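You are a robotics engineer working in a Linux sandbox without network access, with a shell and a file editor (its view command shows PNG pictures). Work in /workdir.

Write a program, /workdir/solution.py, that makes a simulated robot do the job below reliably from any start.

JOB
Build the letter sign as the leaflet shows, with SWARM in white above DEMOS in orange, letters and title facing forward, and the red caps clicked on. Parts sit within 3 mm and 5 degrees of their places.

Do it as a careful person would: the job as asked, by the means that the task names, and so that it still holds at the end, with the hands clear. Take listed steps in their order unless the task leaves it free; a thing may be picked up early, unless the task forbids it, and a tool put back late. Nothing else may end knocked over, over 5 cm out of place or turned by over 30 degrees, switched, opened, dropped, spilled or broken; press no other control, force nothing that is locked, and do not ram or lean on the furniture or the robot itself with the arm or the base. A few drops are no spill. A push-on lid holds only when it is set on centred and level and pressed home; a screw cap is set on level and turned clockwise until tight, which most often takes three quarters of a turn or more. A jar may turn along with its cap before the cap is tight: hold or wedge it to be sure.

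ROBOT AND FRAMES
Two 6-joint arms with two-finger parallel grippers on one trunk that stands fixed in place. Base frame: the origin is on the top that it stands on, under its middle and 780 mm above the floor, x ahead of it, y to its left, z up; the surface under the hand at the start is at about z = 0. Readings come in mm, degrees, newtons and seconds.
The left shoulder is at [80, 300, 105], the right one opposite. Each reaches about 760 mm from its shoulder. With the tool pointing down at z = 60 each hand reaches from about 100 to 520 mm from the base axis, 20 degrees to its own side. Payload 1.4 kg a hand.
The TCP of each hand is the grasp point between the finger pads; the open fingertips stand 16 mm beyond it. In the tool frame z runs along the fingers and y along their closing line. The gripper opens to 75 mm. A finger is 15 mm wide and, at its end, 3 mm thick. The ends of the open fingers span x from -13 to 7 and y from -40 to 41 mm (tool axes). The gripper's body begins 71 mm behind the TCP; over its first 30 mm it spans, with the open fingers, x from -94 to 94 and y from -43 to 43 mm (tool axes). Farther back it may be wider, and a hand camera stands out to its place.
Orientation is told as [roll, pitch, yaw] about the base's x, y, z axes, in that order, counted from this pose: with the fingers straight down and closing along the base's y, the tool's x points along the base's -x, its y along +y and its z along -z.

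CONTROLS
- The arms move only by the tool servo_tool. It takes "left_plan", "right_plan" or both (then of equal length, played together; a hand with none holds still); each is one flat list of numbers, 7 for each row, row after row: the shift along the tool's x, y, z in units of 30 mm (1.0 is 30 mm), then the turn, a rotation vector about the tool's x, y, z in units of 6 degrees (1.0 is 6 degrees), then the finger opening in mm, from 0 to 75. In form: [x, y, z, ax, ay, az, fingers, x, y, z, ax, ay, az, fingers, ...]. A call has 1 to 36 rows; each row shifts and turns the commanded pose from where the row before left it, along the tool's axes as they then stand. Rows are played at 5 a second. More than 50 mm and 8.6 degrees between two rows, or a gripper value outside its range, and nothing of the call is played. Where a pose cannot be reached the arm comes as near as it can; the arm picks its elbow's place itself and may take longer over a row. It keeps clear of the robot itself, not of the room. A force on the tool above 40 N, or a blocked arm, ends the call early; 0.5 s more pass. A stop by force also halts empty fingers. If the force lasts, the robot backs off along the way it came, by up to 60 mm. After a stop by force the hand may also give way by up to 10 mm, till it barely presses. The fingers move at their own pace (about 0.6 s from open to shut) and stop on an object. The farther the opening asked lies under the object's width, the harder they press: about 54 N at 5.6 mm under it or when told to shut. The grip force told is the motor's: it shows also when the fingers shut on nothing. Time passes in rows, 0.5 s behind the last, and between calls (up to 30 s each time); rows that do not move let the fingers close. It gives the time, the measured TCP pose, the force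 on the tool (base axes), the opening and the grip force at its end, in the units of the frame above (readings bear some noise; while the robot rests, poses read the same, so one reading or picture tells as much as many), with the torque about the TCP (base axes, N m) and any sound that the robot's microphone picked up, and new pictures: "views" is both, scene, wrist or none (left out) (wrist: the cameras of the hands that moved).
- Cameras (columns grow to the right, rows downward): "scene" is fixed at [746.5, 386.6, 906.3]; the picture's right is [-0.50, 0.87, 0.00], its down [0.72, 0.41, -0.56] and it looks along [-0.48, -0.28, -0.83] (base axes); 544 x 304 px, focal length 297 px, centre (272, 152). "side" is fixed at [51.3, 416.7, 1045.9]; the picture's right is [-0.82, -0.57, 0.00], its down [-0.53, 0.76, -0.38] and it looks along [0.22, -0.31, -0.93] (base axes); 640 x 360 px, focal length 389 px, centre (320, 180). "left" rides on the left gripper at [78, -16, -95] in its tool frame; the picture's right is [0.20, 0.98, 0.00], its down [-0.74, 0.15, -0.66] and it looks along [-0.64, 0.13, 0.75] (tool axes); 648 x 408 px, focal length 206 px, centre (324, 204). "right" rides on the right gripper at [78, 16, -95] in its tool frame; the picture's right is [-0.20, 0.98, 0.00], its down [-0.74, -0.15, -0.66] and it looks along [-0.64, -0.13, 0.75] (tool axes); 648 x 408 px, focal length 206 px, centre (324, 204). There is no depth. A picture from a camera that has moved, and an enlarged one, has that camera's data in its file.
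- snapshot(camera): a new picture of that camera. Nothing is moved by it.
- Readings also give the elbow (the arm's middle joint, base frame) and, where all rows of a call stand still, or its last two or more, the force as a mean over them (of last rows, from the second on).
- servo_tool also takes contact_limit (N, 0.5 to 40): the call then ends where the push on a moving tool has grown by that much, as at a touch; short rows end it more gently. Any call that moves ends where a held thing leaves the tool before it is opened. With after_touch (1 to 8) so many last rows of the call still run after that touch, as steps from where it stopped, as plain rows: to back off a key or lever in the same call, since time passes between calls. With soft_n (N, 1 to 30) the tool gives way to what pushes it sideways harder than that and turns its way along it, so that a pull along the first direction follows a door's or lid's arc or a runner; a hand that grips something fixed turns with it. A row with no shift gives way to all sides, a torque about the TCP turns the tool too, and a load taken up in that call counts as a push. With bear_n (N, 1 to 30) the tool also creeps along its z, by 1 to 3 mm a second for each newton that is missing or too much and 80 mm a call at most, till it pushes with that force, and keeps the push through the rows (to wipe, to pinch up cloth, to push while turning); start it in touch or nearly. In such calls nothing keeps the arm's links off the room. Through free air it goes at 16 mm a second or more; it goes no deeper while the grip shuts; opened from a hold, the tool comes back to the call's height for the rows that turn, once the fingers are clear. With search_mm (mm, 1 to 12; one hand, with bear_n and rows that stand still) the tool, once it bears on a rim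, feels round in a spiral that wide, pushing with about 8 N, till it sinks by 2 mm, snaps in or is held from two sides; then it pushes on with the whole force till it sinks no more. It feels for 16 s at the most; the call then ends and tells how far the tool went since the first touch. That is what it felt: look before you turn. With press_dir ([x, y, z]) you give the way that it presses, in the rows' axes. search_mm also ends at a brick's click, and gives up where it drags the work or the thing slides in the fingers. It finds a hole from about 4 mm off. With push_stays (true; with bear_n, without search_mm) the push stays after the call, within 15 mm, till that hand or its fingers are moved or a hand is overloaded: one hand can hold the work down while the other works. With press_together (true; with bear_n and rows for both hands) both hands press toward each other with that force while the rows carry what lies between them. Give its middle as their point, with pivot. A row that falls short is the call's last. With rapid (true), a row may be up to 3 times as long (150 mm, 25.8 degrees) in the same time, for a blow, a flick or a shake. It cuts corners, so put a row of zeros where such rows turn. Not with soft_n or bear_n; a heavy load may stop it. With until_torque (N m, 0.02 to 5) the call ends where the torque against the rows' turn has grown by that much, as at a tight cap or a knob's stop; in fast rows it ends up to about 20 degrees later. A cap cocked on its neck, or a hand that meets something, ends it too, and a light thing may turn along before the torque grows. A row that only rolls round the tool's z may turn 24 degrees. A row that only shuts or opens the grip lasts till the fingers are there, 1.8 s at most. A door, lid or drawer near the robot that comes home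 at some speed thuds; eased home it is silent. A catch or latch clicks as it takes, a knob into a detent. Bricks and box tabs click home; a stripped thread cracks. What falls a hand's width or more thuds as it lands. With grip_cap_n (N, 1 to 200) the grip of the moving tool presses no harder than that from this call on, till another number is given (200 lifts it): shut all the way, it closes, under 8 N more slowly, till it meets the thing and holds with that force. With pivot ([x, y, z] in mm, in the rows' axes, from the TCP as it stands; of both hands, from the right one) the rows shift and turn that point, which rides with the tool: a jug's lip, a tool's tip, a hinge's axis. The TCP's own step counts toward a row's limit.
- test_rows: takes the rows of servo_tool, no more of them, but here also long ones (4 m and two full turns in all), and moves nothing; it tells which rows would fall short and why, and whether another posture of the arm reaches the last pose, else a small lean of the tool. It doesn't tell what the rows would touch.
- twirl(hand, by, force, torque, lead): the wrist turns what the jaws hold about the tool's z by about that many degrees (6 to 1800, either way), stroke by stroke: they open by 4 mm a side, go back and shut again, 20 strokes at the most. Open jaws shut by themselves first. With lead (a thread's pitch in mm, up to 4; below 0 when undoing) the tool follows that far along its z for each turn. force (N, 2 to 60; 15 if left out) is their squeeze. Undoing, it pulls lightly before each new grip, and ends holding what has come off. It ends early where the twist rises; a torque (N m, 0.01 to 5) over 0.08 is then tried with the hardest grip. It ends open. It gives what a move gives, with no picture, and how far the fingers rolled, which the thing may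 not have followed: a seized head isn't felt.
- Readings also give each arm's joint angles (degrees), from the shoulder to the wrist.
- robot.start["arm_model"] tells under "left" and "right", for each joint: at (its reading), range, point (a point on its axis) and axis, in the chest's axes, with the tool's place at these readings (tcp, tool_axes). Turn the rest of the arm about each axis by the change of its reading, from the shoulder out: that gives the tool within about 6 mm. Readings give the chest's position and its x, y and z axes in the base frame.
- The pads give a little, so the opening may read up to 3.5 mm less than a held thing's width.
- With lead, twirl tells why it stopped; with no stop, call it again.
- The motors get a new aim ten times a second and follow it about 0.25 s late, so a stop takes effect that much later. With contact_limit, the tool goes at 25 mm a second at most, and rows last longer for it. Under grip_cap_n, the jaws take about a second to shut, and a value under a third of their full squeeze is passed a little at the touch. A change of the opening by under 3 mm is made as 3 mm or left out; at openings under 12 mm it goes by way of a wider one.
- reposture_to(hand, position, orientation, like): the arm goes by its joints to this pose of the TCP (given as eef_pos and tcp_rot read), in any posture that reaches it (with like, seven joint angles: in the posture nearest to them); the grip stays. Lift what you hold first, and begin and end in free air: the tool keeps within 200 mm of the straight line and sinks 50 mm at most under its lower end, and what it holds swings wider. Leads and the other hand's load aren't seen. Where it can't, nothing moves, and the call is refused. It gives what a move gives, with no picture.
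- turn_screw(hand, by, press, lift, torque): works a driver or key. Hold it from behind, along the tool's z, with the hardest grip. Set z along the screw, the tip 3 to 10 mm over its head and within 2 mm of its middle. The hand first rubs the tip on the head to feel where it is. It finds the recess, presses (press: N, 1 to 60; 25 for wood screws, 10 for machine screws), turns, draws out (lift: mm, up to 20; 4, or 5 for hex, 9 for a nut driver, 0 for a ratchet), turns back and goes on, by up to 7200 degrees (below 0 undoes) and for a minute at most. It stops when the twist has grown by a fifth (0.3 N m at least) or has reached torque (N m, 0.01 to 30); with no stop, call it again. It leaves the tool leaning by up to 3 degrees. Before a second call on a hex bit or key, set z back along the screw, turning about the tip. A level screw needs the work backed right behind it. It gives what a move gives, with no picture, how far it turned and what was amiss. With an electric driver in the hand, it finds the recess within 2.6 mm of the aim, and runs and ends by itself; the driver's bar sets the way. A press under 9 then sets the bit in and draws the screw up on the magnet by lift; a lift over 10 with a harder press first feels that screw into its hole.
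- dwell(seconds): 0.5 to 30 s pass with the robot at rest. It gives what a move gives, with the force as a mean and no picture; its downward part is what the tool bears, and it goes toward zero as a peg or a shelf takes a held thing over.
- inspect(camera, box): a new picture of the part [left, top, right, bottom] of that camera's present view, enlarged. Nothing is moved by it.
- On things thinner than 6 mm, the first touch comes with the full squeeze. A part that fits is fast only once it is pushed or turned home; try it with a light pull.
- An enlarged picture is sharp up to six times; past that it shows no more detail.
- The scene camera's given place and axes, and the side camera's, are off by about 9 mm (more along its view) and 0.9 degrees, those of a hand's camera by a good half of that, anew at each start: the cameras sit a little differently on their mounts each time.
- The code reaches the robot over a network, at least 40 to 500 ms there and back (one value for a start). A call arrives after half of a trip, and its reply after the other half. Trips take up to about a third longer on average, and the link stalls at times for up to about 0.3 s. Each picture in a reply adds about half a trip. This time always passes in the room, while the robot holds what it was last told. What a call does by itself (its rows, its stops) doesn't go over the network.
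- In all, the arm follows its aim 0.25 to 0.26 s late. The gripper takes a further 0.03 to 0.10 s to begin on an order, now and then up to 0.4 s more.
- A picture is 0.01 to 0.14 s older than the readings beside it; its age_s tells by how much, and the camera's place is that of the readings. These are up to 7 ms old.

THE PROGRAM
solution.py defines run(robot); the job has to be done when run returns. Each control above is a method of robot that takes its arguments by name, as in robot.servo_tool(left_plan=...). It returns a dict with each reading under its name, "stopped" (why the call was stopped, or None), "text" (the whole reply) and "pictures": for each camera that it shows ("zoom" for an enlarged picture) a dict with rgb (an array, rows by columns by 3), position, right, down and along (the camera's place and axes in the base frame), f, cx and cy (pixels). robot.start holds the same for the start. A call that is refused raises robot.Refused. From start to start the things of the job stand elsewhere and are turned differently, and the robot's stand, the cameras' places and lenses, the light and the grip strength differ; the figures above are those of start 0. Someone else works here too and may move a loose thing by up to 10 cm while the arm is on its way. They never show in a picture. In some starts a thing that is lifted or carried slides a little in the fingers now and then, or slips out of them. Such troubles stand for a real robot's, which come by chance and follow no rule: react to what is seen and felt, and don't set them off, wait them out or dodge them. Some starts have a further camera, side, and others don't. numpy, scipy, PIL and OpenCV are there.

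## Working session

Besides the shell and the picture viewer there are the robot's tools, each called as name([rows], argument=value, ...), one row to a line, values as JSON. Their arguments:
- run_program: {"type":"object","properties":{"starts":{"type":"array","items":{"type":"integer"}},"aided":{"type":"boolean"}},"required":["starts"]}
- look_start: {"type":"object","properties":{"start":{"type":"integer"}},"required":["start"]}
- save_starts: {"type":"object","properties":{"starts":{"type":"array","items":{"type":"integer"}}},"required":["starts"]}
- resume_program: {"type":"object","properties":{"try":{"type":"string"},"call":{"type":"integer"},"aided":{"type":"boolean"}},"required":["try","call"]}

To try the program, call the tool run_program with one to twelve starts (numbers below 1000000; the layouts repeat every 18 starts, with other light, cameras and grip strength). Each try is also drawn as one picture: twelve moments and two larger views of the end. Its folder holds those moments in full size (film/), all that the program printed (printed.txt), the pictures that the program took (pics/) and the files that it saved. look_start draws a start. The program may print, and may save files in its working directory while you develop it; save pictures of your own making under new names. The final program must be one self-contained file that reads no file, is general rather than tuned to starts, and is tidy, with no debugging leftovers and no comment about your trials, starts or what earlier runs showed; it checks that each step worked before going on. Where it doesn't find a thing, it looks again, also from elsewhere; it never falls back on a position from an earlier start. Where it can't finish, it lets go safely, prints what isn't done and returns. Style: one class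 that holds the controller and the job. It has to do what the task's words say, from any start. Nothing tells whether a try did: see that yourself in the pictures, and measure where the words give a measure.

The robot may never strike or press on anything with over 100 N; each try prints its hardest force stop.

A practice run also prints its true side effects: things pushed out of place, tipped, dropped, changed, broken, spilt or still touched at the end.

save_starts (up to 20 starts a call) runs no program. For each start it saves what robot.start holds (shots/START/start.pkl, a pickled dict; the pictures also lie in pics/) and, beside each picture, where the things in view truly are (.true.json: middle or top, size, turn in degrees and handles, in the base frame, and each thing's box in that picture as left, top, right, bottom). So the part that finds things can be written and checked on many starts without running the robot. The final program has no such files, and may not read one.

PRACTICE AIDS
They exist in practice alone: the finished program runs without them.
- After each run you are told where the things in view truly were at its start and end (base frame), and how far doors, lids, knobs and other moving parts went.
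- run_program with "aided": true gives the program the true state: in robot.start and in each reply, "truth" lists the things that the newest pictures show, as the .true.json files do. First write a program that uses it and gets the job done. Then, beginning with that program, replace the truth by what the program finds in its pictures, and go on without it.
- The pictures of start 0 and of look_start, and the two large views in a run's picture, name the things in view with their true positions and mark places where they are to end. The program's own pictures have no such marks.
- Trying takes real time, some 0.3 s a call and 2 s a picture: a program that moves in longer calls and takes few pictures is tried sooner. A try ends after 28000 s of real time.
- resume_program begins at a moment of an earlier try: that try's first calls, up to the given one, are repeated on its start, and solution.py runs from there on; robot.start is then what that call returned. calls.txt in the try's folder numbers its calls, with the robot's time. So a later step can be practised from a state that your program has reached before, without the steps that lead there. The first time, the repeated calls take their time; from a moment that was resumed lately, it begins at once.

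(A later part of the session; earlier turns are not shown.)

run_program(starts=[3,7,4,0,8,2,9,1], aided=true)

```text
start 3: the program ran to its end; ended at 778 s after 663 calls; force stops 0; side effects: sign white s is still touched; picture: runs/020_start3/film.png
truly, at the start (base frame, mm): sign base middle [281.0, 82.0, 28.0], turned -90.0 degrees; title block middle [214.0, -131.0, 20.0], turned 25.0 degrees; letter rail middle [394.0, 82.0, 14.0], turned -90.0 degrees; letter rail middle [463.0, 82.0, 14.0], turned -90.0 degrees; square riser middle [457.0, -168.0, 55.0], turned -90.0 degrees; square riser middle [457.0, -243.0, 55.0], turned -90.0 degrees; sign letter s middle [254.0, -193.0, 32.0], turned -170.0 degrees; sign letter w middle [317.0, 412.0, 32.0], turned -90.0 degrees; sign letter a middle [340.0, -218.0, 32.0], turned -134.0 degrees; sign letter r middle [252.0, 327.0, 32.0], turned -90.0 degrees; sign letter m middle [382.0, 412.0, 32.0], turned -90.0 degrees; sign letter d middle [317.0, 327.0, 32.0], turned -90.0 degrees; sign letter e middle [252.0, -253.0, 32.0], turned -90.0 degrees; sign letter m middle [217.0, 401.0, 32.0], turned -137.0 degrees; sign letter o middle [401.0, -245.0, 32.0], turned -97.0 degrees; sign letter s middle [382.0, 327.0, 32.0], turned -90.0 degrees
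truly, at the end (base frame, mm): sign base middle [281.0, 82.0, 28.0], turned -90.0 degrees; title block middle [231.0, 82.0, 26.0], turned -90.0 degrees; letter rail middle [319.0, 81.0, 90.0], turned -90.0 degrees; letter rail middle [263.0, 81.0, 30.0], turned -90.0 degrees; square riser middle [319.0, 242.0, 61.0], turned 0.0 degrees; square riser middle [319.0, -80.0, 61.0], turned -90.0 degrees; sign letter s middle [164.0, 40.0, 28.0], turned -120.0 degrees; sign letter w middle [317.0, 412.0, 32.0], turned -90.0 degrees; sign letter a middle [340.0, -218.0, 32.0], turned -134.0 degrees; sign letter r middle [252.0, 327.0, 32.0], turned -90.0 degrees; sign letter m middle [382.0, 412.0, 32.0], turned -90.0 degrees; sign letter d middle [317.0, 327.0, 32.0], turned -90.0 degrees; sign letter e middle [252.0, -253.0, 32.0], turned -90.0 degrees; sign letter m middle [217.0, 401.0, 32.0], turned -137.0 degrees; sign letter o middle [401.0, -245.0, 32.0], turned -97.0 degrees; sign letter s middle [382.0, 327.0, 32.0], turned -90.0 degrees
the upper right cap does not go in
the white S does not go in
the white S does not go in
something is under the white S
something is under the white S
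something is under the white S

start 7: the program ran to its end; ended at 774 s after 691 calls; force stops 0; side effects: none; picture: runs/020_start7/film.png
truly, at the start (base frame, mm): sign base middle [281.0, 82.0, 28.0], turned -90.0 degrees; title block middle [440.0, -204.0, 20.0], turned 7.0 degrees; letter rail middle [394.0, 82.0, 14.0], turned -90.0 degrees; letter rail middle [463.0, 82.0, 14.0], turned -90.0 degrees; square riser middle [457.0, -168.0, 55.0], turned -90.0 degrees; square riser middle [457.0, -243.0, 55.0], turned -90.0 degrees; sign letter s middle [367.0, -159.0, 32.0], turned -163.0 degrees; sign letter w middle [317.0, 412.0, 32.0], turned -90.0 degrees; sign letter a middle [309.0, -237.0, 32.0], turned 145.0 degrees; sign letter r middle [253.0, 313.0, 32.0], turned 32.0 degrees; sign letter m middle [375.0, 393.0, 32.0], turned -68.0 degrees; sign letter d middle [317.0, 327.0, 32.0], turned -90.0 degrees; sign letter e middle [232.0, -242.0, 32.0], turned 116.0 degrees; sign letter m middle [226.0, 377.0, 32.0], turned 35.0 degrees; sign letter o middle [390.0, -254.0, 32.0], turned 167.0 degrees; sign letter s middle [382.0, 327.0, 32.0], turned -90.0 degrees
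truly, at the end (base frame, mm): sign base middle [281.0, 82.0, 28.0], turned -90.0 degrees; title block middle [231.0, 82.0, 26.0], turned -90.0 degrees; letter rail middle [319.0, 81.0, 90.0], turned -90.0 degrees; letter rail middle [262.0, 81.0, 30.0], turned -90.0 degrees; square riser middle [319.0, 243.0, 61.0], turned 0.0 degrees; square riser middle [319.0, -79.0, 61.0], turned -1.0 degrees; sign letter s middle [319.0, 197.0, 116.0], turned -90.0 degrees; sign letter w middle [319.0, 139.0, 116.0], turned -90.0 degrees; sign letter a middle [319.0, 81.0, 116.0], turned -90.0 degrees; sign letter r middle [319.0, 24.0, 116.0], turned -90.0 degrees; sign letter m middle [319.0, -35.0, 116.0], turned -90.0 degrees; sign letter d middle [262.0, 197.0, 56.0], turned -90.0 degrees; sign letter e middle [262.0, 139.0, 56.0], turned -90.0 degrees; sign letter o middle [262.0, 23.0, 56.0], turned -90.0 degrees; sign letter s middle [262.0, -34.0, 56.0], turned -90.0 degrees; locking cap middle [263.0, 243.0, 48.0], turned -25.0 degrees
The sign is built.

start 4: the program ran to its end; ended at 1005 s after 833 calls; force stops 0; side effects: none; picture: runs/020_start4/film.png
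truly, at the start (base frame, mm): sign base middle [252.0, 154.0, 28.0], turned -96.0 degrees; title block middle [372.0, -177.0, 20.0], turned 178.0 degrees; letter rail middle [394.0, 132.0, 14.0], turned -90.0 degrees; letter rail middle [463.0, 132.0, 14.0], turned -90.0 degrees; square riser middle [457.0, -118.0, 55.0], turned -90.0 degrees; square riser middle [457.0, -193.0, 55.0], turned -90.0 degrees; sign letter s middle [297.0, -133.0, 32.0], turned -86.0 degrees; sign letter w middle [317.0, 462.0, 32.0], turned -90.0 degrees; sign letter a middle [382.0, -118.0, 32.0], turned -90.0 degrees; sign letter r middle [252.0, 377.0, 32.0], turned -90.0 degrees; sign letter m middle [383.0, 450.0, 32.0], turned -45.0 degrees; sign letter d middle [301.0, 381.0, 32.0], turned -72.0 degrees; sign letter e middle [231.0, -104.0, 32.0], turned 133.0 degrees; sign letter m middle [227.0, 463.0, 32.0], turned -157.0 degrees; sign letter o middle [317.0, -198.0, 32.0], turned -90.0 degrees; sign letter s middle [382.0, 377.0, 32.0], turned -90.0 degrees
truly, at the end (base frame, mm): sign base middle [252.0, 154.0, 28.0], turned -96.0 degrees; title block middle [203.0, 160.0, 26.0], turned 84.0 degrees; letter rail middle [290.0, 149.0, 90.0], turned -96.0 degrees; letter rail middle [234.0, 156.0, 30.0], turned 84.0 degrees; square riser middle [272.0, -11.0, 61.0], turned -96.0 degrees; square riser middle [307.0, 310.0, 61.0], turned 84.0 degrees; sign letter s middle [302.0, 264.0, 116.0], turned -96.0 degrees; sign letter w middle [296.0, 206.0, 116.0], turned -96.0 degrees; sign letter a middle [290.0, 149.0, 116.0], turned -96.0 degrees; sign letter r middle [284.0, 91.0, 116.0], turned -96.0 degrees; sign letter m middle [277.0, 34.0, 116.0], turned -96.0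 degrees; sign letter d middle [247.0, 271.0, 56.0], turned -96.0 degrees; sign letter e middle [240.0, 213.0, 56.0], turned -96.0 degrees; sign letter m middle [234.0, 156.0, 56.0], turned 83.0 degrees; sign letter o middle [228.0, 98.0, 56.0], turned -96.0 degrees; sign letter s middle [221.0, 41.0, 56.0], turned -96.0 degrees
the cap slipped out of the fingers
The sign is built.

start 0: the program ran to its end; ended at 516 s after 404 calls; force stops 0; side effects: none; picture: runs/020_start0/film.png
truly, at the start (base frame, mm): sign base middle [281.0, 132.0, 28.0], turned -90.0 degrees; title block middle [247.0, -113.0, 20.0], turned -90.0 degrees; letter rail middle [394.0, 132.0, 14.0], turned -90.0 degrees; letter rail middle [463.0, 132.0, 14.0], turned -90.0 degrees; square riser middle [457.0, -118.0, 55.0], turned -90.0 degrees; square riser middle [457.0, -193.0, 55.0], turned -90.0 degrees; sign letter s middle [168.0, -85.0, 12.0], turned -111.0 degrees; sign letter w middle [317.0, 462.0, 32.0], turned -90.0 degrees; sign letter a middle [407.0, -166.0, 32.0], turned -72.0 degrees; sign letter r middle [230.0, 396.0, 32.0], turned -128.0 degrees; sign letter m middle [382.0, 462.0, 32.0], turned -90.0 degrees; sign letter d middle [297.0, 370.0, 32.0], turned -94.0 degrees; sign letter e middle [214.0, -208.0, 32.0], turned -26.0 degrees; sign letter m middle [251.0, 472.0, 32.0], turned 56.0 degrees; sign letter o middle [322.0, -154.0, 32.0], turned -113.0 degrees; sign letter s middle [408.0, 364.0, 32.0], turned -4.0 degrees
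truly, at the end (base frame, mm): sign base middle [281.0, 132.0, 28.0], turned -90.0 degrees; title block middle [231.0, 132.0, 26.0], turned -90.0 degrees; letter rail middle [318.0, 132.0, 90.0], turned -90.0 degrees; letter rail middle [263.0, 131.0, 30.0], turned 90.0 degrees; square riser middle [319.0, -29.0, 61.0], turned 0.0 degrees; square riser middle [319.0, 293.0, 61.0], turned -90.0 degrees; sign letter s middle [168.0, -85.0, 12.0], turned -111.0 degrees; sign letter w middle [317.0, 462.0, 32.0], turned -90.0 degrees; sign letter a middle [407.0, -166.0, 32.0], turned -72.0 degrees; sign letter r middle [230.0, 396.0, 32.0], turned -128.0 degrees; sign letter m middle [378.0, 461.0, 32.0], turned -93.0 degrees; sign letter d middle [297.0, 370.0, 32.0], turned -94.0 degrees; sign letter e middle [214.0, -208.0, 32.0], turned -26.0 degrees; sign letter m middle [251.0, 472.0, 32.0], turned 56.0 degrees; sign letter o middle [322.0, -154.0, 32.0], turned -113.0 degrees; sign letter s middle [392.0, 366.0, 32.0], turned -15.0 degrees
the fingers met something beside the rail
the fingers met something beside the cap
the fingers met something beside the cap
the fingers met something beside the cap
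the fingers met something beside the cap
the fingers met something beside the cap

start 8: the program ran to its end; ended at 1105 s after 747 calls; force stops 0; side effects: none; picture: runs/020_start8/film.png
truly, at the start (base frame, mm): sign base middle [275.0, -12.0, 28.0], turned -90.0 degrees; title block middle [386.0, -345.0, 20.0], turned -118.0 degrees; letter rail middle [388.0, -13.0, 14.0], turned -90.0 degrees; letter rail middle [457.0, -13.0, 14.0], turned -90.0 degrees; square riser middle [448.0, -263.0, 55.0], turned -90.0 degrees; square riser middle [448.0, -338.0, 55.0], turned -90.0 degrees; sign letter s middle [307.0, -225.0, 32.0], turned -4.0 degrees; sign letter w middle [286.0, 301.0, 32.0], turned 10.0 degrees; sign letter a middle [456.0, -220.0, 32.0], turned 172.0 degrees; sign letter r middle [248.0, 233.0, 32.0], turned -90.0 degrees; sign letter m middle [393.0, 304.0, 32.0], turned 138.0 degrees; sign letter d middle [313.0, 233.0, 32.0], turned -90.0 degrees; sign letter e middle [260.0, -338.0, 32.0], turned 111.0 degrees; sign letter m middle [227.0, 316.0, 32.0], turned 108.0 degrees; sign letter o middle [289.0, -282.0, 32.0], turned 174.0 degrees; sign letter s middle [378.0, 232.0, 32.0], turned -90.0 degrees
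truly, at the end (base frame, mm): sign base middle [275.0, -12.0, 28.0], turned -90.0 degrees; title block middle [224.0, -12.0, 26.0], turned -91.0 degrees; letter rail middle [312.0, -12.0, 90.0], turned -90.0 degrees; letter rail middle [257.0, -11.0, 30.0], turned -90.0 degrees; square riser middle [311.0, -173.0, 61.0], turned -90.0 degrees; square riser middle [314.0, 148.0, 61.0], turned 180.0 degrees; sign letter s middle [312.0, 104.0, 116.0], turned -90.0 degrees; sign letter w middle [312.0, 46.0, 116.0], turned -90.0 degrees; sign letter a middle [312.0, -13.0, 116.0], turned -90.0 degrees; sign letter r middle [312.0, -71.0, 116.0], turned -91.0 degrees; sign letter m middle [311.0, -128.0, 116.0], turned 90.0 degrees; sign letter d middle [257.0, 105.0, 56.0], turned -90.0 degrees; sign letter e middle [257.0, 47.0, 56.0], turned -90.0 degrees; sign letter m middle [256.0, -11.0, 56.0], turned 90.0 degrees; sign letter o middle [256.0, -69.0, 56.0], turned -90.0 degrees; sign letter s middle [256.0, -127.0, 56.0], turned -90.0 degrees
The sign is built.

start 2: the program ran to its end; ended at 1306 s after 1060 calls; force stops 0; side effects: none; picture: runs/020_start2/film.png
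truly, at the start (base frame, mm): sign base middle [226.0, 71.0, 28.0], turned -108.0 degrees; title block middle [217.0, -163.0, 20.0], turned 116.0 degrees; letter rail middle [394.0, 82.0, 14.0], turned -90.0 degrees; letter rail middle [463.0, 82.0, 14.0], turned -90.0 degrees; square riser middle [457.0, -168.0, 55.0], turned -90.0 degrees; square riser middle [457.0, -243.0, 55.0], turned -90.0 degrees; sign letter s middle [312.0, -163.0, 32.0], turned -90.0 degrees; sign letter w middle [326.0, 395.0, 32.0], turned -1.0 degrees; sign letter a middle [373.0, -240.0, 32.0], turned 50.0 degrees; sign letter r middle [225.0, 315.0, 32.0], turned -157.0 degrees; sign letter m middle [382.0, 412.0, 32.0], turned -90.0 degrees; sign letter d middle [328.0, 315.0, 32.0], turned 103.0 degrees; sign letter e middle [388.0, -144.0, 32.0], turned -51.0 degrees; sign letter m middle [231.0, 378.0, 32.0], turned -81.0 degrees; sign letter o middle [317.0, -248.0, 32.0], turned -90.0 degrees; sign letter s middle [421.0, 332.0, 32.0], turned -114.0 degrees
truly, at the end (base frame, mm): sign base middle [226.0, 71.0, 28.0], turned -108.0 degrees; title block middle [178.0, 86.0, 26.0], turned -108.0 degrees; letter rail middle [261.0, 59.0, 90.0], turned -108.0 degrees; letter rail middle [209.0, 76.0, 30.0], turned -107.0 degrees; square riser middle [213.0, -94.0, 61.0], turned 162.0 degrees; square riser middle [311.0, 212.0, 61.0], turned 72.0 degrees; sign letter s middle [297.0, 170.0, 116.0], turned -108.0 degrees; sign letter w middle [279.0, 114.0, 116.0], turned 72.0 degrees; sign letter a middle [261.0, 59.0, 116.0], turned 72.0 degrees; sign letter r middle [243.0, 4.0, 116.0], turned -108.0 degrees; sign letter m middle [226.0, -51.0, 116.0], turned 72.0 degrees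; sign letter d middle [243.0, 188.0, 56.0], turned -108.0 degrees; sign letter e middle [226.0, 132.0, 56.0], turned -107.0 degrees; sign letter m middle [208.0, 77.0, 56.0], turned -108.0 degrees; sign letter o middle [191.0, 21.0, 56.0], turned -108.0 degrees; sign letter s middle [174.0, -34.0, 56.0], turned -108.0 degrees
the lower left cap does not go in
the lower right cap does not go in
the fingers met something beside the cap
the fingers met something beside the cap
the white A slipped out of the fingers
The sign is built.

start 9: the program ran to its end; ended at 831 s after 736 calls; force stops 0; side effects: none; picture: runs/020_start9/film.png
truly, at the start (base frame, mm): sign base middle [208.0, 73.0, 26.0], turned 98.0 degrees; title block middle [385.0, -256.0, 20.0], turned -8.0 degrees; letter rail middle [394.0, 82.0, 14.0], turned -90.0 degrees; letter rail middle [463.0, 82.0, 14.0], turned -90.0 degrees; square riser middle [457.0, -168.0, 55.0], turned -90.0 degrees; square riser middle [457.0, -243.0, 55.0], turned -90.0 degrees; sign letter s middle [262.0, -247.0, 32.0], turned 64.0 degrees; sign letter w middle [254.0, 298.0, 32.0], turned -155.0 degrees; sign letter a middle [333.0, 34.0, 32.0], turned -121.0 degrees; sign letter r middle [251.0, 353.0, 32.0], turned 14.0 degrees; sign letter m middle [402.0, 412.0, 32.0], turned -61.0 degrees; sign letter d middle [317.0, 327.0, 32.0], turned -90.0 degrees; sign letter e middle [214.0, -215.0, 32.0], turned 88.0 degrees; sign letter m middle [344.0, 145.0, 32.0], turned 78.0 degrees; sign letter o middle [359.0, -151.0, 32.0], turned -42.0 degrees; sign letter s middle [382.0, 327.0, 32.0], turned -90.0 degrees
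truly, at the end (base frame, mm): sign base middle [207.0, 73.0, 26.0], turned 98.0 degrees; title block middle [256.0, 81.0, 27.0], turned 98.0 degrees; letter rail middle [224.0, 76.0, 29.0], turned -82.0 degrees; letter rail middle [165.0, 67.0, 86.0], turned -82.0 degrees; square riser middle [144.0, 227.0, 56.0], turned 98.0 degrees; square riser middle [191.0, -92.0, 58.0], turned 98.0 degrees; sign letter s middle [180.0, -48.0, 112.0], turned 98.0 degrees; sign letter w middle [171.0, 10.0, 112.0], turned 99.0 degrees; sign letter a middle [163.0, 67.0, 112.0], turned 99.0 degrees; sign letter r middle [154.0, 125.0, 111.0], turned 98.0 degrees; sign letter m middle [146.0, 182.0, 111.0], turned -81.0 degrees; sign letter d middle [239.0, -39.0, 56.0], turned 98.0 degrees; sign letter e middle [230.0, 19.0, 55.0], turned 98.0 degrees; sign letter m middle [222.0, 76.0, 55.0], turned 98.0 degrees; sign letter o middle [214.0, 133.0, 55.0], turned 98.0 degrees; sign letter s middle [205.0, 190.0, 54.0], turned 98.0 degrees
no clear way was found
The sign is built.

start 1: the program ran to its end; ended at 1040 s after 942 calls; force stops 0; side effects: none; picture: runs/020_start1/film.png
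truly, at the start (base frame, mm): sign base middle [281.0, 182.0, 28.0], turned -90.0 degrees; title block middle [208.0, -53.0, 20.0], turned -162.0 degrees; letter rail middle [394.0, 182.0, 14.0], turned -90.0 degrees; letter rail middle [463.0, 182.0, 14.0], turned -90.0 degrees; square riser middle [457.0, -68.0, 55.0], turned -90.0 degrees; square riser middle [457.0, -143.0, 55.0], turned -90.0 degrees; sign letter s middle [291.0, -97.0, 32.0], turned 65.0 degrees; sign letter w middle [317.0, 512.0, 32.0], turned -90.0 degrees; sign letter a middle [419.0, -91.0, 32.0], turned -89.0 degrees; sign letter r middle [252.0, 427.0, 32.0], turned -90.0 degrees; sign letter m middle [396.0, 503.0, 32.0], turned -124.0 degrees; sign letter d middle [317.0, 427.0, 32.0], turned -90.0 degrees; sign letter e middle [215.0, -149.0, 32.0], turned 33.0 degrees; sign letter m middle [252.0, 512.0, 32.0], turned -90.0 degrees; sign letter o middle [373.0, -139.0, 32.0], turned -113.0 degrees; sign letter s middle [382.0, 427.0, 32.0], turned -90.0 degrees
truly, at the end (base frame, mm): sign base middle [281.0, 182.0, 28.0], turned -90.0 degrees; title block middle [231.0, 182.0, 26.0], turned -90.0 degrees; letter rail middle [319.0, 181.0, 90.0], turned -90.0 degrees; letter rail middle [264.0, 182.0, 30.0], turned 90.0 degrees; square riser middle [319.0, 21.0, 61.0], turned -90.0 degrees; square riser middle [319.0, 343.0, 61.0], turned 90.0 degrees; sign letter s middle [320.0, 297.0, 116.0], turned -90.0 degrees; sign letter w middle [319.0, 239.0, 116.0], turned -89.0 degrees; sign letter a middle [319.0, 182.0, 116.0], turned -90.0 degrees; sign letter r middle [319.0, 123.0, 116.0], turned -90.0 degrees; sign letter m middle [320.0, 66.0, 116.0], turned 90.0 degrees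; sign letter d middle [263.0, 297.0, 56.0], turned -90.0 degrees; sign letter e middle [264.0, 240.0, 56.0], turned -91.0 degrees; sign letter m middle [263.0, 182.0, 56.0], turned 90.0 degrees; sign letter o middle [264.0, 123.0, 56.0], turned -90.0 degrees; sign letter s middle [263.0, 66.0, 56.0], turned -90.0 degrees
the rail slipped out of the fingers
the lower right cap does not go in
the lower right cap does not go in
the white M slipped out of the fingers
The sign is built.
```

```bash
cd /workdir/runs; for s in 3 7 4 0 8 2 9 1; do echo == $s; grep -E "PRINT|END|ABORT|STOPPED|SEARCH|DROPPED|BAD|FOUND" 020_start$s/log.txt | cut -c1-170; done
```

```text
== 3
[40 61s] FOUND 21 missing [] cpu 24
[424 512s] PRINT Trying again: the upper right cap does not go in
[569 669s] PRINT Trying again: the white S does not go in
[635 724s] PRINT Trying again: the white S does not go in
[641 733s] PRINT Trying again: something is under the white S
[647 745s] PRINT Trying again: something is under the white S
[653 759s] PRINT Trying again: something is under the white S
[658 769s] PRINT Trying again: something is under the white S
[663 778s] PRINT Trying again: something is under the white S
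[663 778s] ABORT
[663 778s] END cpu 70
== 7
[40 55s] FOUND 21 missing [] cpu 20
[691 774s] PRINT The sign is built.
[691 774s] END cpu 62
== 4
[40 61s] FOUND 21 missing [] cpu 24
[284 377s]   STOPPED stopped in row 4 (left hand): the held thing left the tool; the commanded pose is now the measured one
[285 379s] PRINT Trying again: the cap slipped out of the fingers
[285 379s] SEARCH cap [275.89 519.33  84.63]
[833 1005s] PRINT The sign is built.
[833 1005s] END cpu 76
== 0
[40 57s] FOUND 21 missing [] cpu 29
[256 337s] PRINT Trying again: the fingers met something beside the rail
[294 388s] PRINT Trying again: the fingers met something beside the cap
[312 408s] PRINT Trying again: the fingers met something beside the cap
[319 415s] IDENT cap@[438 530  15] yaw6 tilt1 -> DROPPED [159, 161] cap -18/0.26 cap -22/0.17 cap -23/0.19
[319 415s] SEARCH cap [438.19 530.19   5.81]
[342 447s] PRINT Trying again: the fingers met something beside the cap
[358 464s] PRINT Trying again: the fingers met something beside the cap
[376 484s] PRINT Trying again: the fingers met something beside the cap
[390 501s] PRINT Trying again: the fingers met something beside the cap
[404 516s] PRINT Trying again: the fingers met something beside the cap
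[404 516s] ABORT
[404 516s] END cpu 58
== 8
[40 64s] FOUND 21 missing [] cpu 22
[747 1105s] PRINT The sign is built.
[747 1105s] END cpu 106
== 2
[40 56s] FOUND 21 missing [] cpu 24
[117 151s] IDENT title@[ 218 -169   21] yaw116 tilt0 -> DROPPED [38, 64, 73] title 127/0.27 title 105/0.30
[117 151s] SEARCH title [ 218.09 -169.26    6.46]
[135 186s] IDENT title@[ 207 -278   14] yaw90 tilt7 -> DROPPED [86, 88, 90] title -110/0.14 title -111/0.10
[144 199s] IDENT title@[ 205 -278   14] yaw90 tilt4 -> DROPPED [92, 94, 96] title -93/0.18 title -94/0.15
[362 464s] PRINT Trying again: the lower left cap does not go in
[568 681s] PRINT Trying again: the lower right cap does not go in
[619 748s] PRINT Trying again: the fingers met something beside the cap
[635 766s] PRINT Trying again: the fingers met something beside the cap
[765 905s]   STOPPED stopped in row 6 (right hand): the held thing left the tool; the commanded pose is now the measured one
[766 908s] PRINT Trying again: the white A slipped out of the fingers
[766 908s] SEARCH white A [ 391.58 -156.93  116.68]
[1060 1306s] PRINT The sign is built.
[1060 1306s] END cpu 109
== 9
[40 55s] FOUND 21 missing [] cpu 24
[205 246s] PRINT Trying again: no clear way was found
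[736 831s] PRINT The sign is built.
[736 831s] END cpu 89
== 1
[40 55s] FOUND 21 missing [] cpu 26
[111 135s] IDENT cap@[287 566  15] yaw-0 tilt0 -> DROPPED [24, 29, 46] cap -8/0.26 cap -8/0.26 cap -13/0.16
[111 135s] IDENT wM@[229 428  33] yaw90 tilt0 -> DROPPED [32, 50] wR -53/0.21 wR -74/0.11 wS -85/0.14
[111 135s] SEARCH cap [286.64 565.81   6.  ]
[224 280s]   STOPPED stopped in row 7 (left hand): the held thing left the tool; the commanded pose is now the measured one
[225 282s] PRINT Trying again: the rail slipped out of the fingers
[225 282s] SEARCH rail [359.96 178.38 148.71]
[402 470s] PRINT Trying again: the lower right cap does not go in
[467 527s] PRINT Trying again: the lower right cap does not go in
[597 648s] SEARCH white W None
[705 792s]   STOPPED stopped in row 6 (left hand): the held thing left the tool; the commanded pose is now the measured one
[706 795s] PRINT Trying again: the white M slipped out of the fingers
[706 795s] SEARCH white M [426.42 468.3  126.08]
[942 1040s] PRINT The sign is built.
[942 1040s] END cpu 81
```

View /workdir/runs/020_start4/film.png

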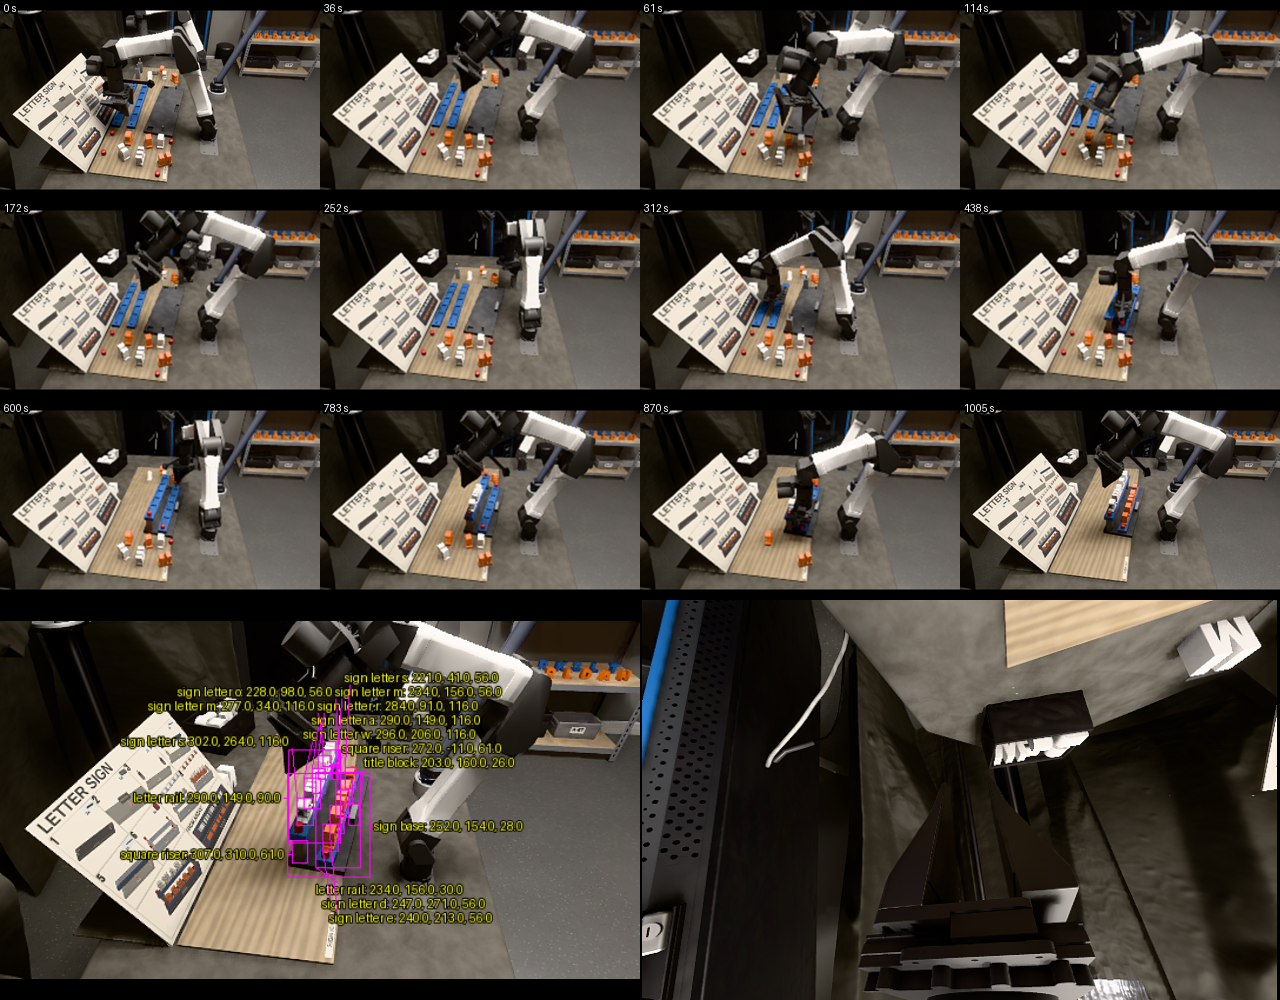

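```bash
cd /workdir/runs; grep -E "IDENT title" 020_start*/log.txt | cut -c1-200; awk '/SEAT 1 /,/SEAT 2 /' 020_start4/log.txt | cut -c1-200
```

```text
020_start0/log.txt:[121 165s] IDENT title@[ 253 -111   21] yaw90 tilt0 -> title@[ 253 -111   20] yaw-90 tilt0 [34, 56, 81] title 93/0.50 title 15/0.34
020_start1/log.txt:[111 135s] IDENT title@[214 -56  20] yaw19 tilt12 -> title@[214 -56  21] yaw-161 tilt12 [43, 63, 70] title 131/0.48 title 66/0.38
020_start2/log.txt:[117 151s] IDENT title@[ 218 -169   21] yaw116 tilt0 -> DROPPED [38, 64, 73] title 127/0.27 title 105/0.30
020_start2/log.txt:[135 186s] IDENT title@[ 207 -278   14] yaw90 tilt7 -> DROPPED [86, 88, 90] title -110/0.14 title -111/0.10
020_start2/log.txt:[144 199s] IDENT title@[ 205 -278   14] yaw90 tilt4 -> DROPPED [92, 94, 96] title -93/0.18 title -94/0.15
020_start2/log.txt:[160 224s] IDENT title@[ 218 -169   21] yaw116 tilt0 -> title@[ 219 -169   20] yaw116 tilt0 [103, 105] title 78/0.39 title 47/0.33
020_start3/log.txt:[115 150s] IDENT title@[ 218 -133   21] yaw25 tilt1 -> title@[ 217 -132   21] yaw25 tilt0 [41, 62] title 99/0.69 title 37/0.51
020_start4/log.txt:[112 145s] IDENT title@[ 374 -174   21] yaw-3 tilt0 -> title@[ 374 -175   20] yaw-3 tilt0 [37, 41, 72] title 82/0.64 title 71/0.52
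020_start7/log.txt:[111 132s] IDENT title@[ 447 -188   21] yaw8 tilt0 -> title@[ 447 -189   20] yaw8 tilt0 [31, 62] title 57/0.38 title 32/0.27
020_start8/log.txt:[119 176s] IDENT title@[ 403 -327   21] yaw62 tilt0 -> title@[ 402 -327   20] yaw-118 tilt0 [39, 52, 63] title 163/0.68 title 135/0.80
020_start9/log.txt:[120 142s] IDENT title@[ 386 -256   20] yaw-8 tilt0 -> title@[ 386 -256   20] yaw-8 tilt0 [35, 52, 65] title 111/0.66 title 27/0.45
[112 145s] SEAT 1 title cpu 31
[112 145s] GRASP title title@[ 374 -175   20] yaw-3 tilt0 right cost 7.1 w14 lean 18 at [-3.  0. 30.]
[113 154s]  travel left [  8 -22   5 -22   0   0] [315 341 278] err [-0.3 -0.  -0.3 -0.4  0.3  0.4]
[114 157s]  travel right [ 24   5  22 -46  -9 -27] [ 361 -174   66] err [ 0.1 -0.1  0.2 -0.1 -0.2 -0.1]
[115 157s]  see#79 f206 title 0.67 d [-0.1 -1.   0.4 -0.3 -0.  -0.3] tool [-0.   0.5  0.4 -0.3 -0.1 -0. ] rail79 rail73 board88 oO65 wA67 wS50 riser63 riser54
[116 157s]  see#80 f512 title 0.72 d [-0.3  0.1  0.1 -0.1  0.1  0. ] tool [-0.1 -0.   0.1 -0.   0.  -0. ] board90 oO64 wA80 wS50 riser74 riser77
[116 157s]  miss 0.34
[117 160s]  glide [ 10.   -0.4 -29.7] err [ 0.  -1.2 -0.8] [ 0.1 -0.1 -0.1] q [-0.1 -0.1  0.3 -0.3 -0.1  0.2] F [-1.9, 0.0, 1.1]
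[119 162s]  fingers 0 -> 13.2 50.1
[120 163s]  glide [ 0.  0. 16.] err [-0.9 -0.3 -1.8] [ 0.1  0.1 -0.1] q [ 0.   0.   0.4 -0.3 -0.   0. ] F [-0.7, 0.2, -1.8]
[120 163s] PLACE stage [ 155. -115.    0.] tilt 0 lean 18
[121 169s]  travel right [ 68 -19  48 -44 -15 -53] [ 151 -116   40] err [ 0.2  0.  -0.   0.2  0.1 -0.2]
[122 169s]  see#81 f206 title 0.74 d [ 1.   0.1  0.2  0.3 -0.5  0.2] tool [-0.   0.5  0.7 -0.4 -0.1  0. ] rail46 rail37 board77 base61 oO35 oE53 oD38 cap40 cap63 oS38 wM61
[123 169s]  see#82 f432 title 0.75 d [ 0.2 -0.1 -0.1 -0.1  0.  -0.1] tool [-0.   0.1  0.1  0.  -0.1 -0. ] rail70 rail53 board74 base60 oO45 oE67
[124 170s]  glide [-0.1 -0.5 -7.2] err [-0.9 -0.5  0.5] [0.3 0.3 0. ] q [ 0.1  0.2 -0.3  0.5  0.1 -0.2] F [1.0, -0.7, 0.5]
[125 172s]  glide [ 0.9  0.5 -5.5] err [-0.7 -0.5  1.6] [ 0.1  0.2 -0. ] q [ 0.1 -0.1 -0.3  0.7  0.1 -0.1] F [-0.9, -0.6, 2.6]
[128 174s]  fingers 24 -> 24.1 0.1
[129 176s]  glide [-8.9 -2.2 29.6] err [-0.8 -0.2  0.5] [ 0.1  0.3 -0.2] q [ 0.1  0.2 -0.2  0.4  0.1  0. ] F [0.5, -1.0, -0.8]
[129 176s] GRASP title title@[ 154 -116   14] yaw15 tilt0 left cost 1.6 w14 lean 0 at [ 0.  0. 30.]
[130 179s]  travel right [ -8 -22   5 -22   0   0] [ 314 -327  260] err [ 0.7  0.2  0.  -0.2 -0.4 -0.5]
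[131 184s]  travel left [-69  38 -20 -15  -2  84] [ 156 -117   57] err [ 0.1  0.5 -0.7  0.1  0.3 -0.1]
[132 184s]  see#83 f206 title 0.70 d [-0.3  2.4  0.6  4.4 -0.4  0.1] tool [-0.3  0.5  0.3  0.  -0.1  0. ] board79 base58 oO54 oE49 wS77
[133 184s]  see#84 f493 title 0.64 d [ 0.   0.2  0.1  0.4 -0.1 -0.2] tool [-0.1 -0.1  0.1  0.  -0.  -0. ] board61 base49 oE58
[133 184s]  miss 2.69
[134 186s]  glide [-2.4 -0.7 -3.6] err [ 0.8 -1.1 -1.1] [ 0.  -0.1  0.2] q [ 0.   0.4 -0.5  0.1  0.1 -0.2] F [-0.2, 0.9, 0.4]
[135 186s]  see#85 f486 title 0.43 d [-0.   1.1  0.1  0.   0.1 -0.1] tool [-0.1 -1.   0.2  0.1  0.  -0. ] board63 base53 oE55
[135 186s]  miss 2.54
[136 187s]  glide [-1.1  2.4 -1.7] err [-0.7  0.3 -3.4] [-0.5  0.1  0.1] q [-0.   0.5 -0.1  0.1 -0.1 -0. ] F [0.8, -2.4, 0.6]
[137 187s]  see#86 f475 title 0.43 d [ 0.1 -0.2 -0.   0.  -0.  -0.1] tool [ 0.   0.2  0.1  0.   0.  -0. ] board69 base50 oE59
[137 187s]  miss 0.99
[138 189s]  glide [  0.6   1.1 -16.6] err [-0.4  0.3  0.9] [-0.5 -0.1 -0. ] q [-0.1  0.5 -1.   1.   0.1  0.1] F [1.9, -1.5, 0.2]
[140 191s]  fingers 0 -> 13.3 50.2
[141 192s]  glide [ 0.  0. 16.] err [-0.2  0.1 -3.2] [-0.2  0.   0. ] q [-0.   0.3  0.2 -0.3 -0.   0. ] F [0.6, 0.1, -1.4]
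[141 192s] PLACE title [207. 165.  12.] tilt 0 lean 0
[142 197s]  travel left [-50  -5  33 -24   0 -47] [206 168  69] err [ 0.2 -0.3  0.5  0.4 -0.1 -0.3]
[143 197s]  see#87 f206 title 0.69 d [-0.5  0.3  0.5  0.2  0.3 -0. ] tool [-0.3 -0.1 -0.7 -0.1 -0.1  0.1] rail65 rail66 base77
[144 197s]  see#88 f462 title 0.72 d [-0.2  0.   0.3  0.1  0.2  0.1] tool [-0.   0.1  0.  -0.  -0.  -0. ] rail89 base75
[145 199s]  glide [ 1.7 -4.2 -9.2] err [-0.5  1.3  1.4] [-0.2  0.3 -0.1] q [-0.1 -0.3 -0.   0.4  0.3  0.2] F [0.0, 0.4, 0.5]
[146 199s]  see#89 f452 title 0.71 d [-0.1 -0.   0.1 -0.   0.1  0. ] tool [ 0.   0.1  0.2  0.   0.  -0. ] base74
[147 201s]  glide [ 0.4 -1.3 -4.7] err [-1.5  0.7  0.4] [0.4 0.1 0.2] q [-0.1 -0.1 -0.   0.4 -0.2 -0.2] F [-0.8, -0.6, 0.9]
[148 201s]  see#90 f447 title 0.71 d [-0.   0.   0.1  0.   0.   0. ] tool [ 0.3  0.1 -0.  -0.  -0.  -0. ] base70
[148 201s]  miss 2.00
[149 202s]  glide [ 1.4 -1.  -2. ] err [-1.   1.   0.1] [ 0.3  0.3 -0.2] q [-0.   0.1 -0.   0.3  0.   0.2] F [-0.6, 0.3, -0.1]
[150 202s]  see#91 f445 title 0.73 d [ 0.  0.  0.  0. -0.  0.] tool [ 0.2  0.1 -0.  -0.   0.  -0. ] base71
[150 202s]  miss 1.74
[151 203s]  glide [ 0.8 -1.2  1.9] err [-0.9  1.3 -1. ] [ 0.2  0.2 -0.1] q [0.  0.1 0.2 0.  0.  0.1] F [0.7, 0.6, -0.6]
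[152 203s]  see#92 f447 title 0.70 d [-0.  0.  0.  0.  0.  0.] tool [ 0.   0.  -0.1 -0.  -0.  -0. ] base79
[152 203s]  miss 1.75
[153 204s]  glide [ 0.8 -1.3 -1.1] err [ 0.2  0.1 -0.2] [-0.1 -0.1 -0.1] q [ 0.  -0.1  0.1 -0.2  0.   0.1] F [-0.2, 0.0, 0.2]
[154 204s]  see#93 f444 title 0.71 d [-0. -0.  0. -0.  0.  0.] tool [ 0.   0.   0.1  0.   0.  -0. ] base83
[155 206s]  glide [ -0.2  -0.1 -14.2] err [ 0.1 -0.4  1. ] [ 0.1  0.1 -0.1] q [-0.   0.1 -0.3  0.3 -0.   0.1] F [0.0, 0.0, 2.7]
[155 206s]  height -0.49
[158 209s]  fingers 20 -> 20.2 0.1
[159 211s]  glide [ 0.4  0.3 31. ] err [ 0.4 -1.6 -0.8] [-0.2 -0.2  0. ] q [-0.2  0.1  0.1 -0.5 -0.   0.2] F [0.0, 0.3, -0.7]
[160 211s]  see#94 f206 title 0.53 d [-0.1  0.2  0.   0.  -0.1  0.7] tool [ 0.1 -0.1 -0.1 -0.  -0.1 -0. ] rail65 rail66 base71
[161 211s]  see#95 f499 title 0.62 d [ 0.  -0.   0.1  0.1 -0.  -0.3] tool [-0.1  0.1  0.   0.  -0.  -0. ] base78
[161 211s] VERIFY title [ 0.   0.4  0.   0.2 -0.2  0.5] ok
[161 211s] SEAT 2 left riser cpu 35
```

```bash
cd /workdir/runs; awk '/SEAT 10 /,0' 020_start3/log.txt | cut -c1-190 | head -75
```

```text
[486 581s] SEAT 10 white S cpu 52
[486 581s] GRASP white S wS@[ 257 -195   33] yaw-170 tilt0 right cost 5.9 w21.8 lean 0 at [ 0.  0. 50.]
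[487 585s]  travel right [ 26  -2  25 -25   1 -19] [ 257 -194   90] err [ 0.2 -0.2 -0.2  0.2 -0.  -0. ]
[488 585s]  see#222 f206 wS 0.36 d [-0.4  0.   0.9 -0.1 -0.1  0.5] tool [ 0.7 -0.1  0.9 -0.  -0.1  0.2] rail56 rail69 board69 base56 cap28 cap68 wA41 riser62 oE50
[489 585s]  see#223 f474 wS 0.58 d [ 0.  -0.   0.1 -0.2  0.1 -0.2] tool [-0.1  0.1  0.1 -0.   0.   0. ] rail85 board77 base50 wA44 riser72 oE68
[489 585s]  miss 0.91
[490 587s]  glide [  0.3  -1.  -33. ] err [1.4 0.3 1.2] [ 0.3 -0.2  0. ] q [ 0.2  0.1 -0.4  0.2 -0.4 -0.2] F [-0.6, 0.4, 1.5]
[492 590s]  fingers 0 -> 21.4 55.1
[493 591s]  glide [ 0.  0. 12.] err [-0.5 -0.3 -0.6] [ 0.1  0.3 -0. ] q [-0.   0.2  0.   0.1 -0.   0. ] F [-0.1, 0.3, -1.3]
[493 591s] PLACE stage [125. -70.   0.] tilt 0 lean 0
[494 595s]  travel right [ 69   1  28 -31   1 -41] [126 -69  64] err [-0.1 -0.1  0.   0.1  0.3  0.3]
[495 595s]  see#224 f206 wS 0.53 d [ 0.1 -0.5  0.8 -0.6 -1.1  0.1] tool [ 0.1 -0.4 -0.1 -0.  -0.1  0.1] rail61 board71 base44 wA41 oE56
[496 595s]  see#225 f392 wS 0.62 d [-0.1  0.  -0.   0.   0.2  0. ] tool [ 0.1 -0.1  0.1  0.   0.  -0. ] board53 base71
[497 597s]  glide [-0.9  0.4 -9.8] err [-0.8  0.6  0.8] [-0.2  0.2  0.1] q [ 0.1  0.  -0.2  0.2  0.2 -0.1] F [-0.3, 0.6, -0.2]
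[498 598s]  glide [ 0.8 -0.6 -5.8] err [-1.   0.2  3.3] [-0.2  0.2  0. ] q [ 0.  -0.2 -0.5  0.8  0.3 -0.1] F [0.0, -0.1, 5.6]
[501 601s]  fingers 31.8 -> 31.7 0.1
[502 603s]  glide [-0.5 -0.  31. ] err [-0.4 -1.1 -1.6] [ 0.  0. -0.] q [-0.  -0.1  0.5 -0.3  0.   0.1] F [-0.1, -0.9, -0.6]
[502 603s] GRASP white S wS@[124 -70  27] yaw-150 tilt0 left cost 1.0 w21.8 lean 12 at [-2.  0. 50.]
[503 606s]  travel right [ -8 -22   5 -22   0   0] [ 311 -337  264] err [ 0.   0.1 -0.1  0.1 -0.5  0.1]
[504 611s]  travel left [-68  17   7 -27 -13  96] [133 -66  85] err [ 0.1  0.1 -0.  -0.1 -0.   0.3]
[505 611s]  see#226 f206 wS 0.57 d [ 0.7  0.3  0.7 -0.7  0.5  0.8] tool [-0.7  0.5 -0.  -0.  -0.   0.1] rail65 board62 base69 oO47 cap85 wA56 riser38 oE70
[506 611s]  see#227 f557 wS 0.54 d [ 0.2  0.  -0.1  0.1 -0.6  0.1] tool [-0.  0. -0.  0.  0.  0.] base64
[506 611s]  miss 1.69
[507 614s]  glide [ -7.9  -4.4 -34.4] err [-0.5  1.9 -0.2] [-0.3 -0.1 -0.1] q [ 0.  -0.1  0.2  0.3  0.  -0. ] F [-0.2, 0.9, 0.6]
[509 616s]  fingers 0 -> 21.4 55.2
[510 617s]  glide [ 0.  0. 12.] err [-0.4  0.2 -0.5] [0.2 0.1 0. ] q [-0.  -0.2  0.4 -0.4 -0.1  0. ] F [0.0, -0.5, -0.9]
[510 617s] PLACE white S [325. 196.  90.] tilt 0 lean 12
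[511 622s]  travel left [ -5  -4  11 -10 -12  93] [326 199 171] err [ 0.3  0.   0.1 -0.3  0.1 -0.2]
[512 622s]  see#228 f206 wS 0.48 d [ 0.4 -0.   1.5 -0.1  3.   0.2] tool [-0.1 -0.   0.7 -0.  -0.2 -0. ] rail58 rail59 board54 base65 oD66 wW43 title65 oS39 cap73
[513 622s]  see#229 f516 wS 0.57 d [-1.4 -0.2  2.2 -0.8  2.5  0.1] tool [ 0.  -0.1 -0.1  0.  -0.  -0. ] rail62 rail71 board75 base76 oD77 cap40 oS53 cap76
[514 624s]  glide [ -1.9   3.1 -18.5] err [1.6 1.7 2.2] [-0.1 -0.3 -0.3] q [ 0.2  0.4 -1.   0.7  0.3  0. ] F [1.2, -0.1, 0.4]
[515 624s]  see#230 f492 wS 0.50 d [ 0.   0.   0.2 -0.2  0.1  0. ] tool [ 0.2 -0.5 -0.   0.1  0.  -0. ] rail72 rail72 board77 base74 oD74 cap73 oS62 cap78
[516 625s]  glide [-2.3 -1.4 -6.1] err [0.7 0.2 1.4] [0.2 0.2 0.4] q [ 0.1  0.1 -0.3  0.1 -0.2 -0.5] F [2.3, -0.6, 0.3]
[517 625s]  see#231 f489 wS 0.51 d [ 0.  -0.   0.2 -0.1  0.1  0. ] tool [-0.1 -0.   0.   0.  -0.  -0. ] rail67 rail78 board88 base62 oD71 cap69 oS74 cap83
[517 625s]  miss 1.09
[518 627s]  glide [-0.9 -0.2 -3. ] err [-0.4  0.3  0.9] [-0.2  0.1  0. ] q [ 0.1  0.1 -0.2  0.4 -0.1 -0.2] F [1.3, -0.1, 0.6]
[519 627s]  see#232 f486 wS 0.49 d [ 0.   0.   0.1 -0.1  0.   0. ] tool [ 0.  0.  0.  0. -0. -0.] rail64 rail79 board88 base61 oD66 cap70 oS66 cap83
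[519 627s]  miss 0.55
[520 629s]  glide [  0.5  -0.2 -13.5] err [0.3 0.2 7.9] [0.1 0.  0.1] q [ 0.1 -0.1 -1.7  1.7 -0.  -0.2] F [-0.5, 1.1, 6.6]
[520 629s]  height 6.45
[521 630s]  glide [-0.5 -0.2 15.6] err [2.1 0.2 1.2] [0.4 0.  0.1] q [ 0.1  0.1 -0.4 -0.2 -0.  -0. ] F [0.1, -0.5, -1.6]
[522 630s]  see#233 f206 wS 0.54 d [ 0.   0.  -0.   0.1 -0.  -0. ] tool [ 0.   0.1  0.2 -0.   0.  -0. ] rail62 rail66 board42 base80 oD68 cap67 wW49 title68 oS48 cap79
[523 630s]  see#234 f497 wS 0.50 d [-0.  -0.   0.  -0.1  0.   0. ] tool [ 0.   0.1 -0.  -0.  -0.   0. ] rail75 rail78 board82 base74 oD73 cap62 oS63 cap81
[524 632s]  glide [-1.8 -0.  -7.4] err [0.6 0.1 0.5] [0.1 0.  0. ] q [ 0.1  0.1 -0.2  0.  -0.  -0.1] F [0.9, -0.3, 1.0]
[525 632s]  see#235 f490 wS 0.48 d [-0.  -0.   0.1 -0.   0.  -0. ] tool [ 0.  -0.3  0.1  0.1  0.  -0. ] rail55 rail77 board89 base65 oD73 cap75 oS67 cap81
[526 634s]  glide [-0.9 -0.1 -4.1] err [-0.3  0.2 -0.1] [-0.1  0.1 -0.1] q [ 0.1 -0.   0.   0.1 -0.1  0. ] F [0.3, 0.7, 0.9]
[527 634s]  see#236 f486 wS 0.50 d [-0. -0.  0. -0.  0.  0.] tool [ 0.  -0.1  0.1  0.  -0.   0. ] rail65 rail78 board90 base61 oD69 cap72 oS64 cap82
[527 634s]  miss 0.24
[528 636s]  glide [  0.2  -0.1 -13.9] err [-0.5 -0.3  8.1] [0.1 0.3 0. ] q [ 0.1 -0.3 -1.5  1.6 -0.3 -0. ] F [0.1, 1.3, 8.4]
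[528 636s]  height 6.80
[529 637s]  glide [ 0.3  0.3 15.4] err [ 2.  -0.3 -0.4] [0.2 0.3 0.1] q [ 0.1  0.2 -0.  -0.5 -0.3 -0.1] F [-1.2, -1.4, -1.5]
[530 637s]  see#237 f206 wS 0.54 d [ 0.  0. -0.  0. -0. -0.] tool [-0.1  0.2  0.1  0.  -0.1 -0.1] rail61 rail67 board41 base77 oD65 cap72 wW46 title69 oS47 cap78
[531 637s]  see#238 f495 wS 0.51 d [-0. -0.  0. -0.  0.  0.] tool [-0.1  0.1  0.   0.  -0.  -0. ] rail75 rail77 board80 base63 oD71 cap69 oS71 cap82
[532 639s]  glide [-0.6 -0.1 -4.6] err [1.8 0.1 1.9] [ 0.2  0.2 -0. ] q [ 0.1  0.2 -0.6  0.2 -0.2 -0.1] F [0.0, 0.6, 0.5]
[533 639s]  see#239 f491 wS 0.47 d [-0. -0.  0. -0.  0.  0.] tool [-0.  -0.3 -0.   0.1 -0.   0. ] rail69 rail76 board70 base71 oD69 cap68 oS71 cap77
[534 640s]  glide [-2.1 -0.1 -5.7] err [1.  0.1 1.6] [ 0.1  0.2 -0. ] q [ 0.1  0.1 -0.4  0.2 -0.2 -0.1] F [1.2, 0.1, 1.6]
[535 640s]  see#240 f488 wS 0.50 d [-0. -0.  0. -0.  0.  0.] tool [-0.3 -0.  -0.1  0.1 -0.1 -0.1] rail75 rail77 board78 base66 oD65 cap68 oS74 cap81
[535 640s]  miss 1.18
[536 642s]  glide [-0.9 -0.4 -3.2] err [1.8 0.4 3. ] [ 0.4  0.1 -0. ] q [ 0.2  0.  -0.6  0.2 -0.1 -0. ] F [-0.6, 0.6, 2.4]
[537 642s]  see#241 f486 wS 0.51 d [-0.  0.  0. -0.  0. -0.] tool [ 0.  -0.  -0.1  0.   0.   0. ] rail51 rail78 board68 base88 oD68 cap14 oS75 cap81
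[537 642s]  miss 2.24
[538 643s]  glide [-1.8 -0.4 -1.2] err [1.8 0.4 1.1] [ 0.4  0.1 -0.1] q [ 0.2  0.  -0.2 -0.2 -0.1  0. ] F [0.9, 0.6, 2.1]
[539 643s]  see#242 f486 wS 0.50 d [-0.  0.  0. -0.  0. -0.] tool [ 0.1 -0.  -0.   0.   0.  -0. ] rail63 rail77 board72 base80 oD67 cap15 oS70 cap80
[539 643s]  miss 2.25
[540 644s]  glide [-1.8 -0.3 -3.3] err [2.5 0.1 3.3] [0.7 0.1 0.1] q [ 0.1 -0.1 -0.6 -0.1 -0.1  0. ] F [-0.9, 0.3, 3.4]
[541 644s]  see#243 f488 wS 0.50 d [-0. -0.  0. -0.  0.  0.] tool [-0.1  0.1  0.1 -0.  -0.  -0. ] rail35 rail78 board65 base79 oD67 cap5 oS77 cap81
[542 646s]  glide [ -2.3  -0.1 -15.6] err [ 9.9 -0.4 12.7] [3.1 0.3 0.9] q [ 0.1 -0.6 -2.  -0.6 -0.2 -0. ] F [0.5, 1.2, 7.7]
[542 646s]  height 12.12
[543 648s]  glide [-10.1   0.3  10.8] err [ 0.8 -0.5 -1.5] [ 0.   0.1 -0.1] q [-0.   0.1  0.2 -0.4 -0.1  0.1] F [0.7, -1.3, -1.1]
[544 648s]  see#244 f206 wS 0.52 d [ 0. -0. -0.  0. -0. -0.] tool [-0.3  0.3  0.5 -0.  -0.   0. ] rail49 rail67 board44 base75 oD62 cap73 wW42 title67 oS50 cap79
[545 648s]  see#245 f491 wS 0.51 d [-0. -0.  0. -0.  0.  0.] tool [-0.  0. -0. -0.  0.  0.] rail62 rail76 board79 base75 oD68 cap49 oS71 cap82
[546 650s]  glide [-2.9  0.2 -3.9] err [ 0.6  0.1 -0.3] [-0.3  0.1 -0.1] q [ 0.1  0.3 -0.2  0.2 -0.1 -0. ] F [1.1, 0.1, 0.1]
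[547 650s]  see#246 f488 wS 0.51 d [-0.  0.  0. -0.  0. -0.] tool [ 0.2 -0.3  0.1  0.   0.   0. ] rail65 rail72 board95 base55 oD71 cap73 oS60 cap79
[548 651s]  glide [-0.9  0.1 -3.1] err [-0.1 -0.1  0.1] [-0.3  0.1 -0.1] q [ 0.   0.3 -0.3  0.3 -0.1 -0. ] F [1.8, 0.2, 0.2]
[549 651s]  see#247 f486 wS 0.50 d [-0. -0.  0. -0.  0.  0.] tool [ 0.1 -0.   0.   0.  -0.  -0. ] rail64 rail77 board94 base56 oD68 cap73 oS67 cap82
```

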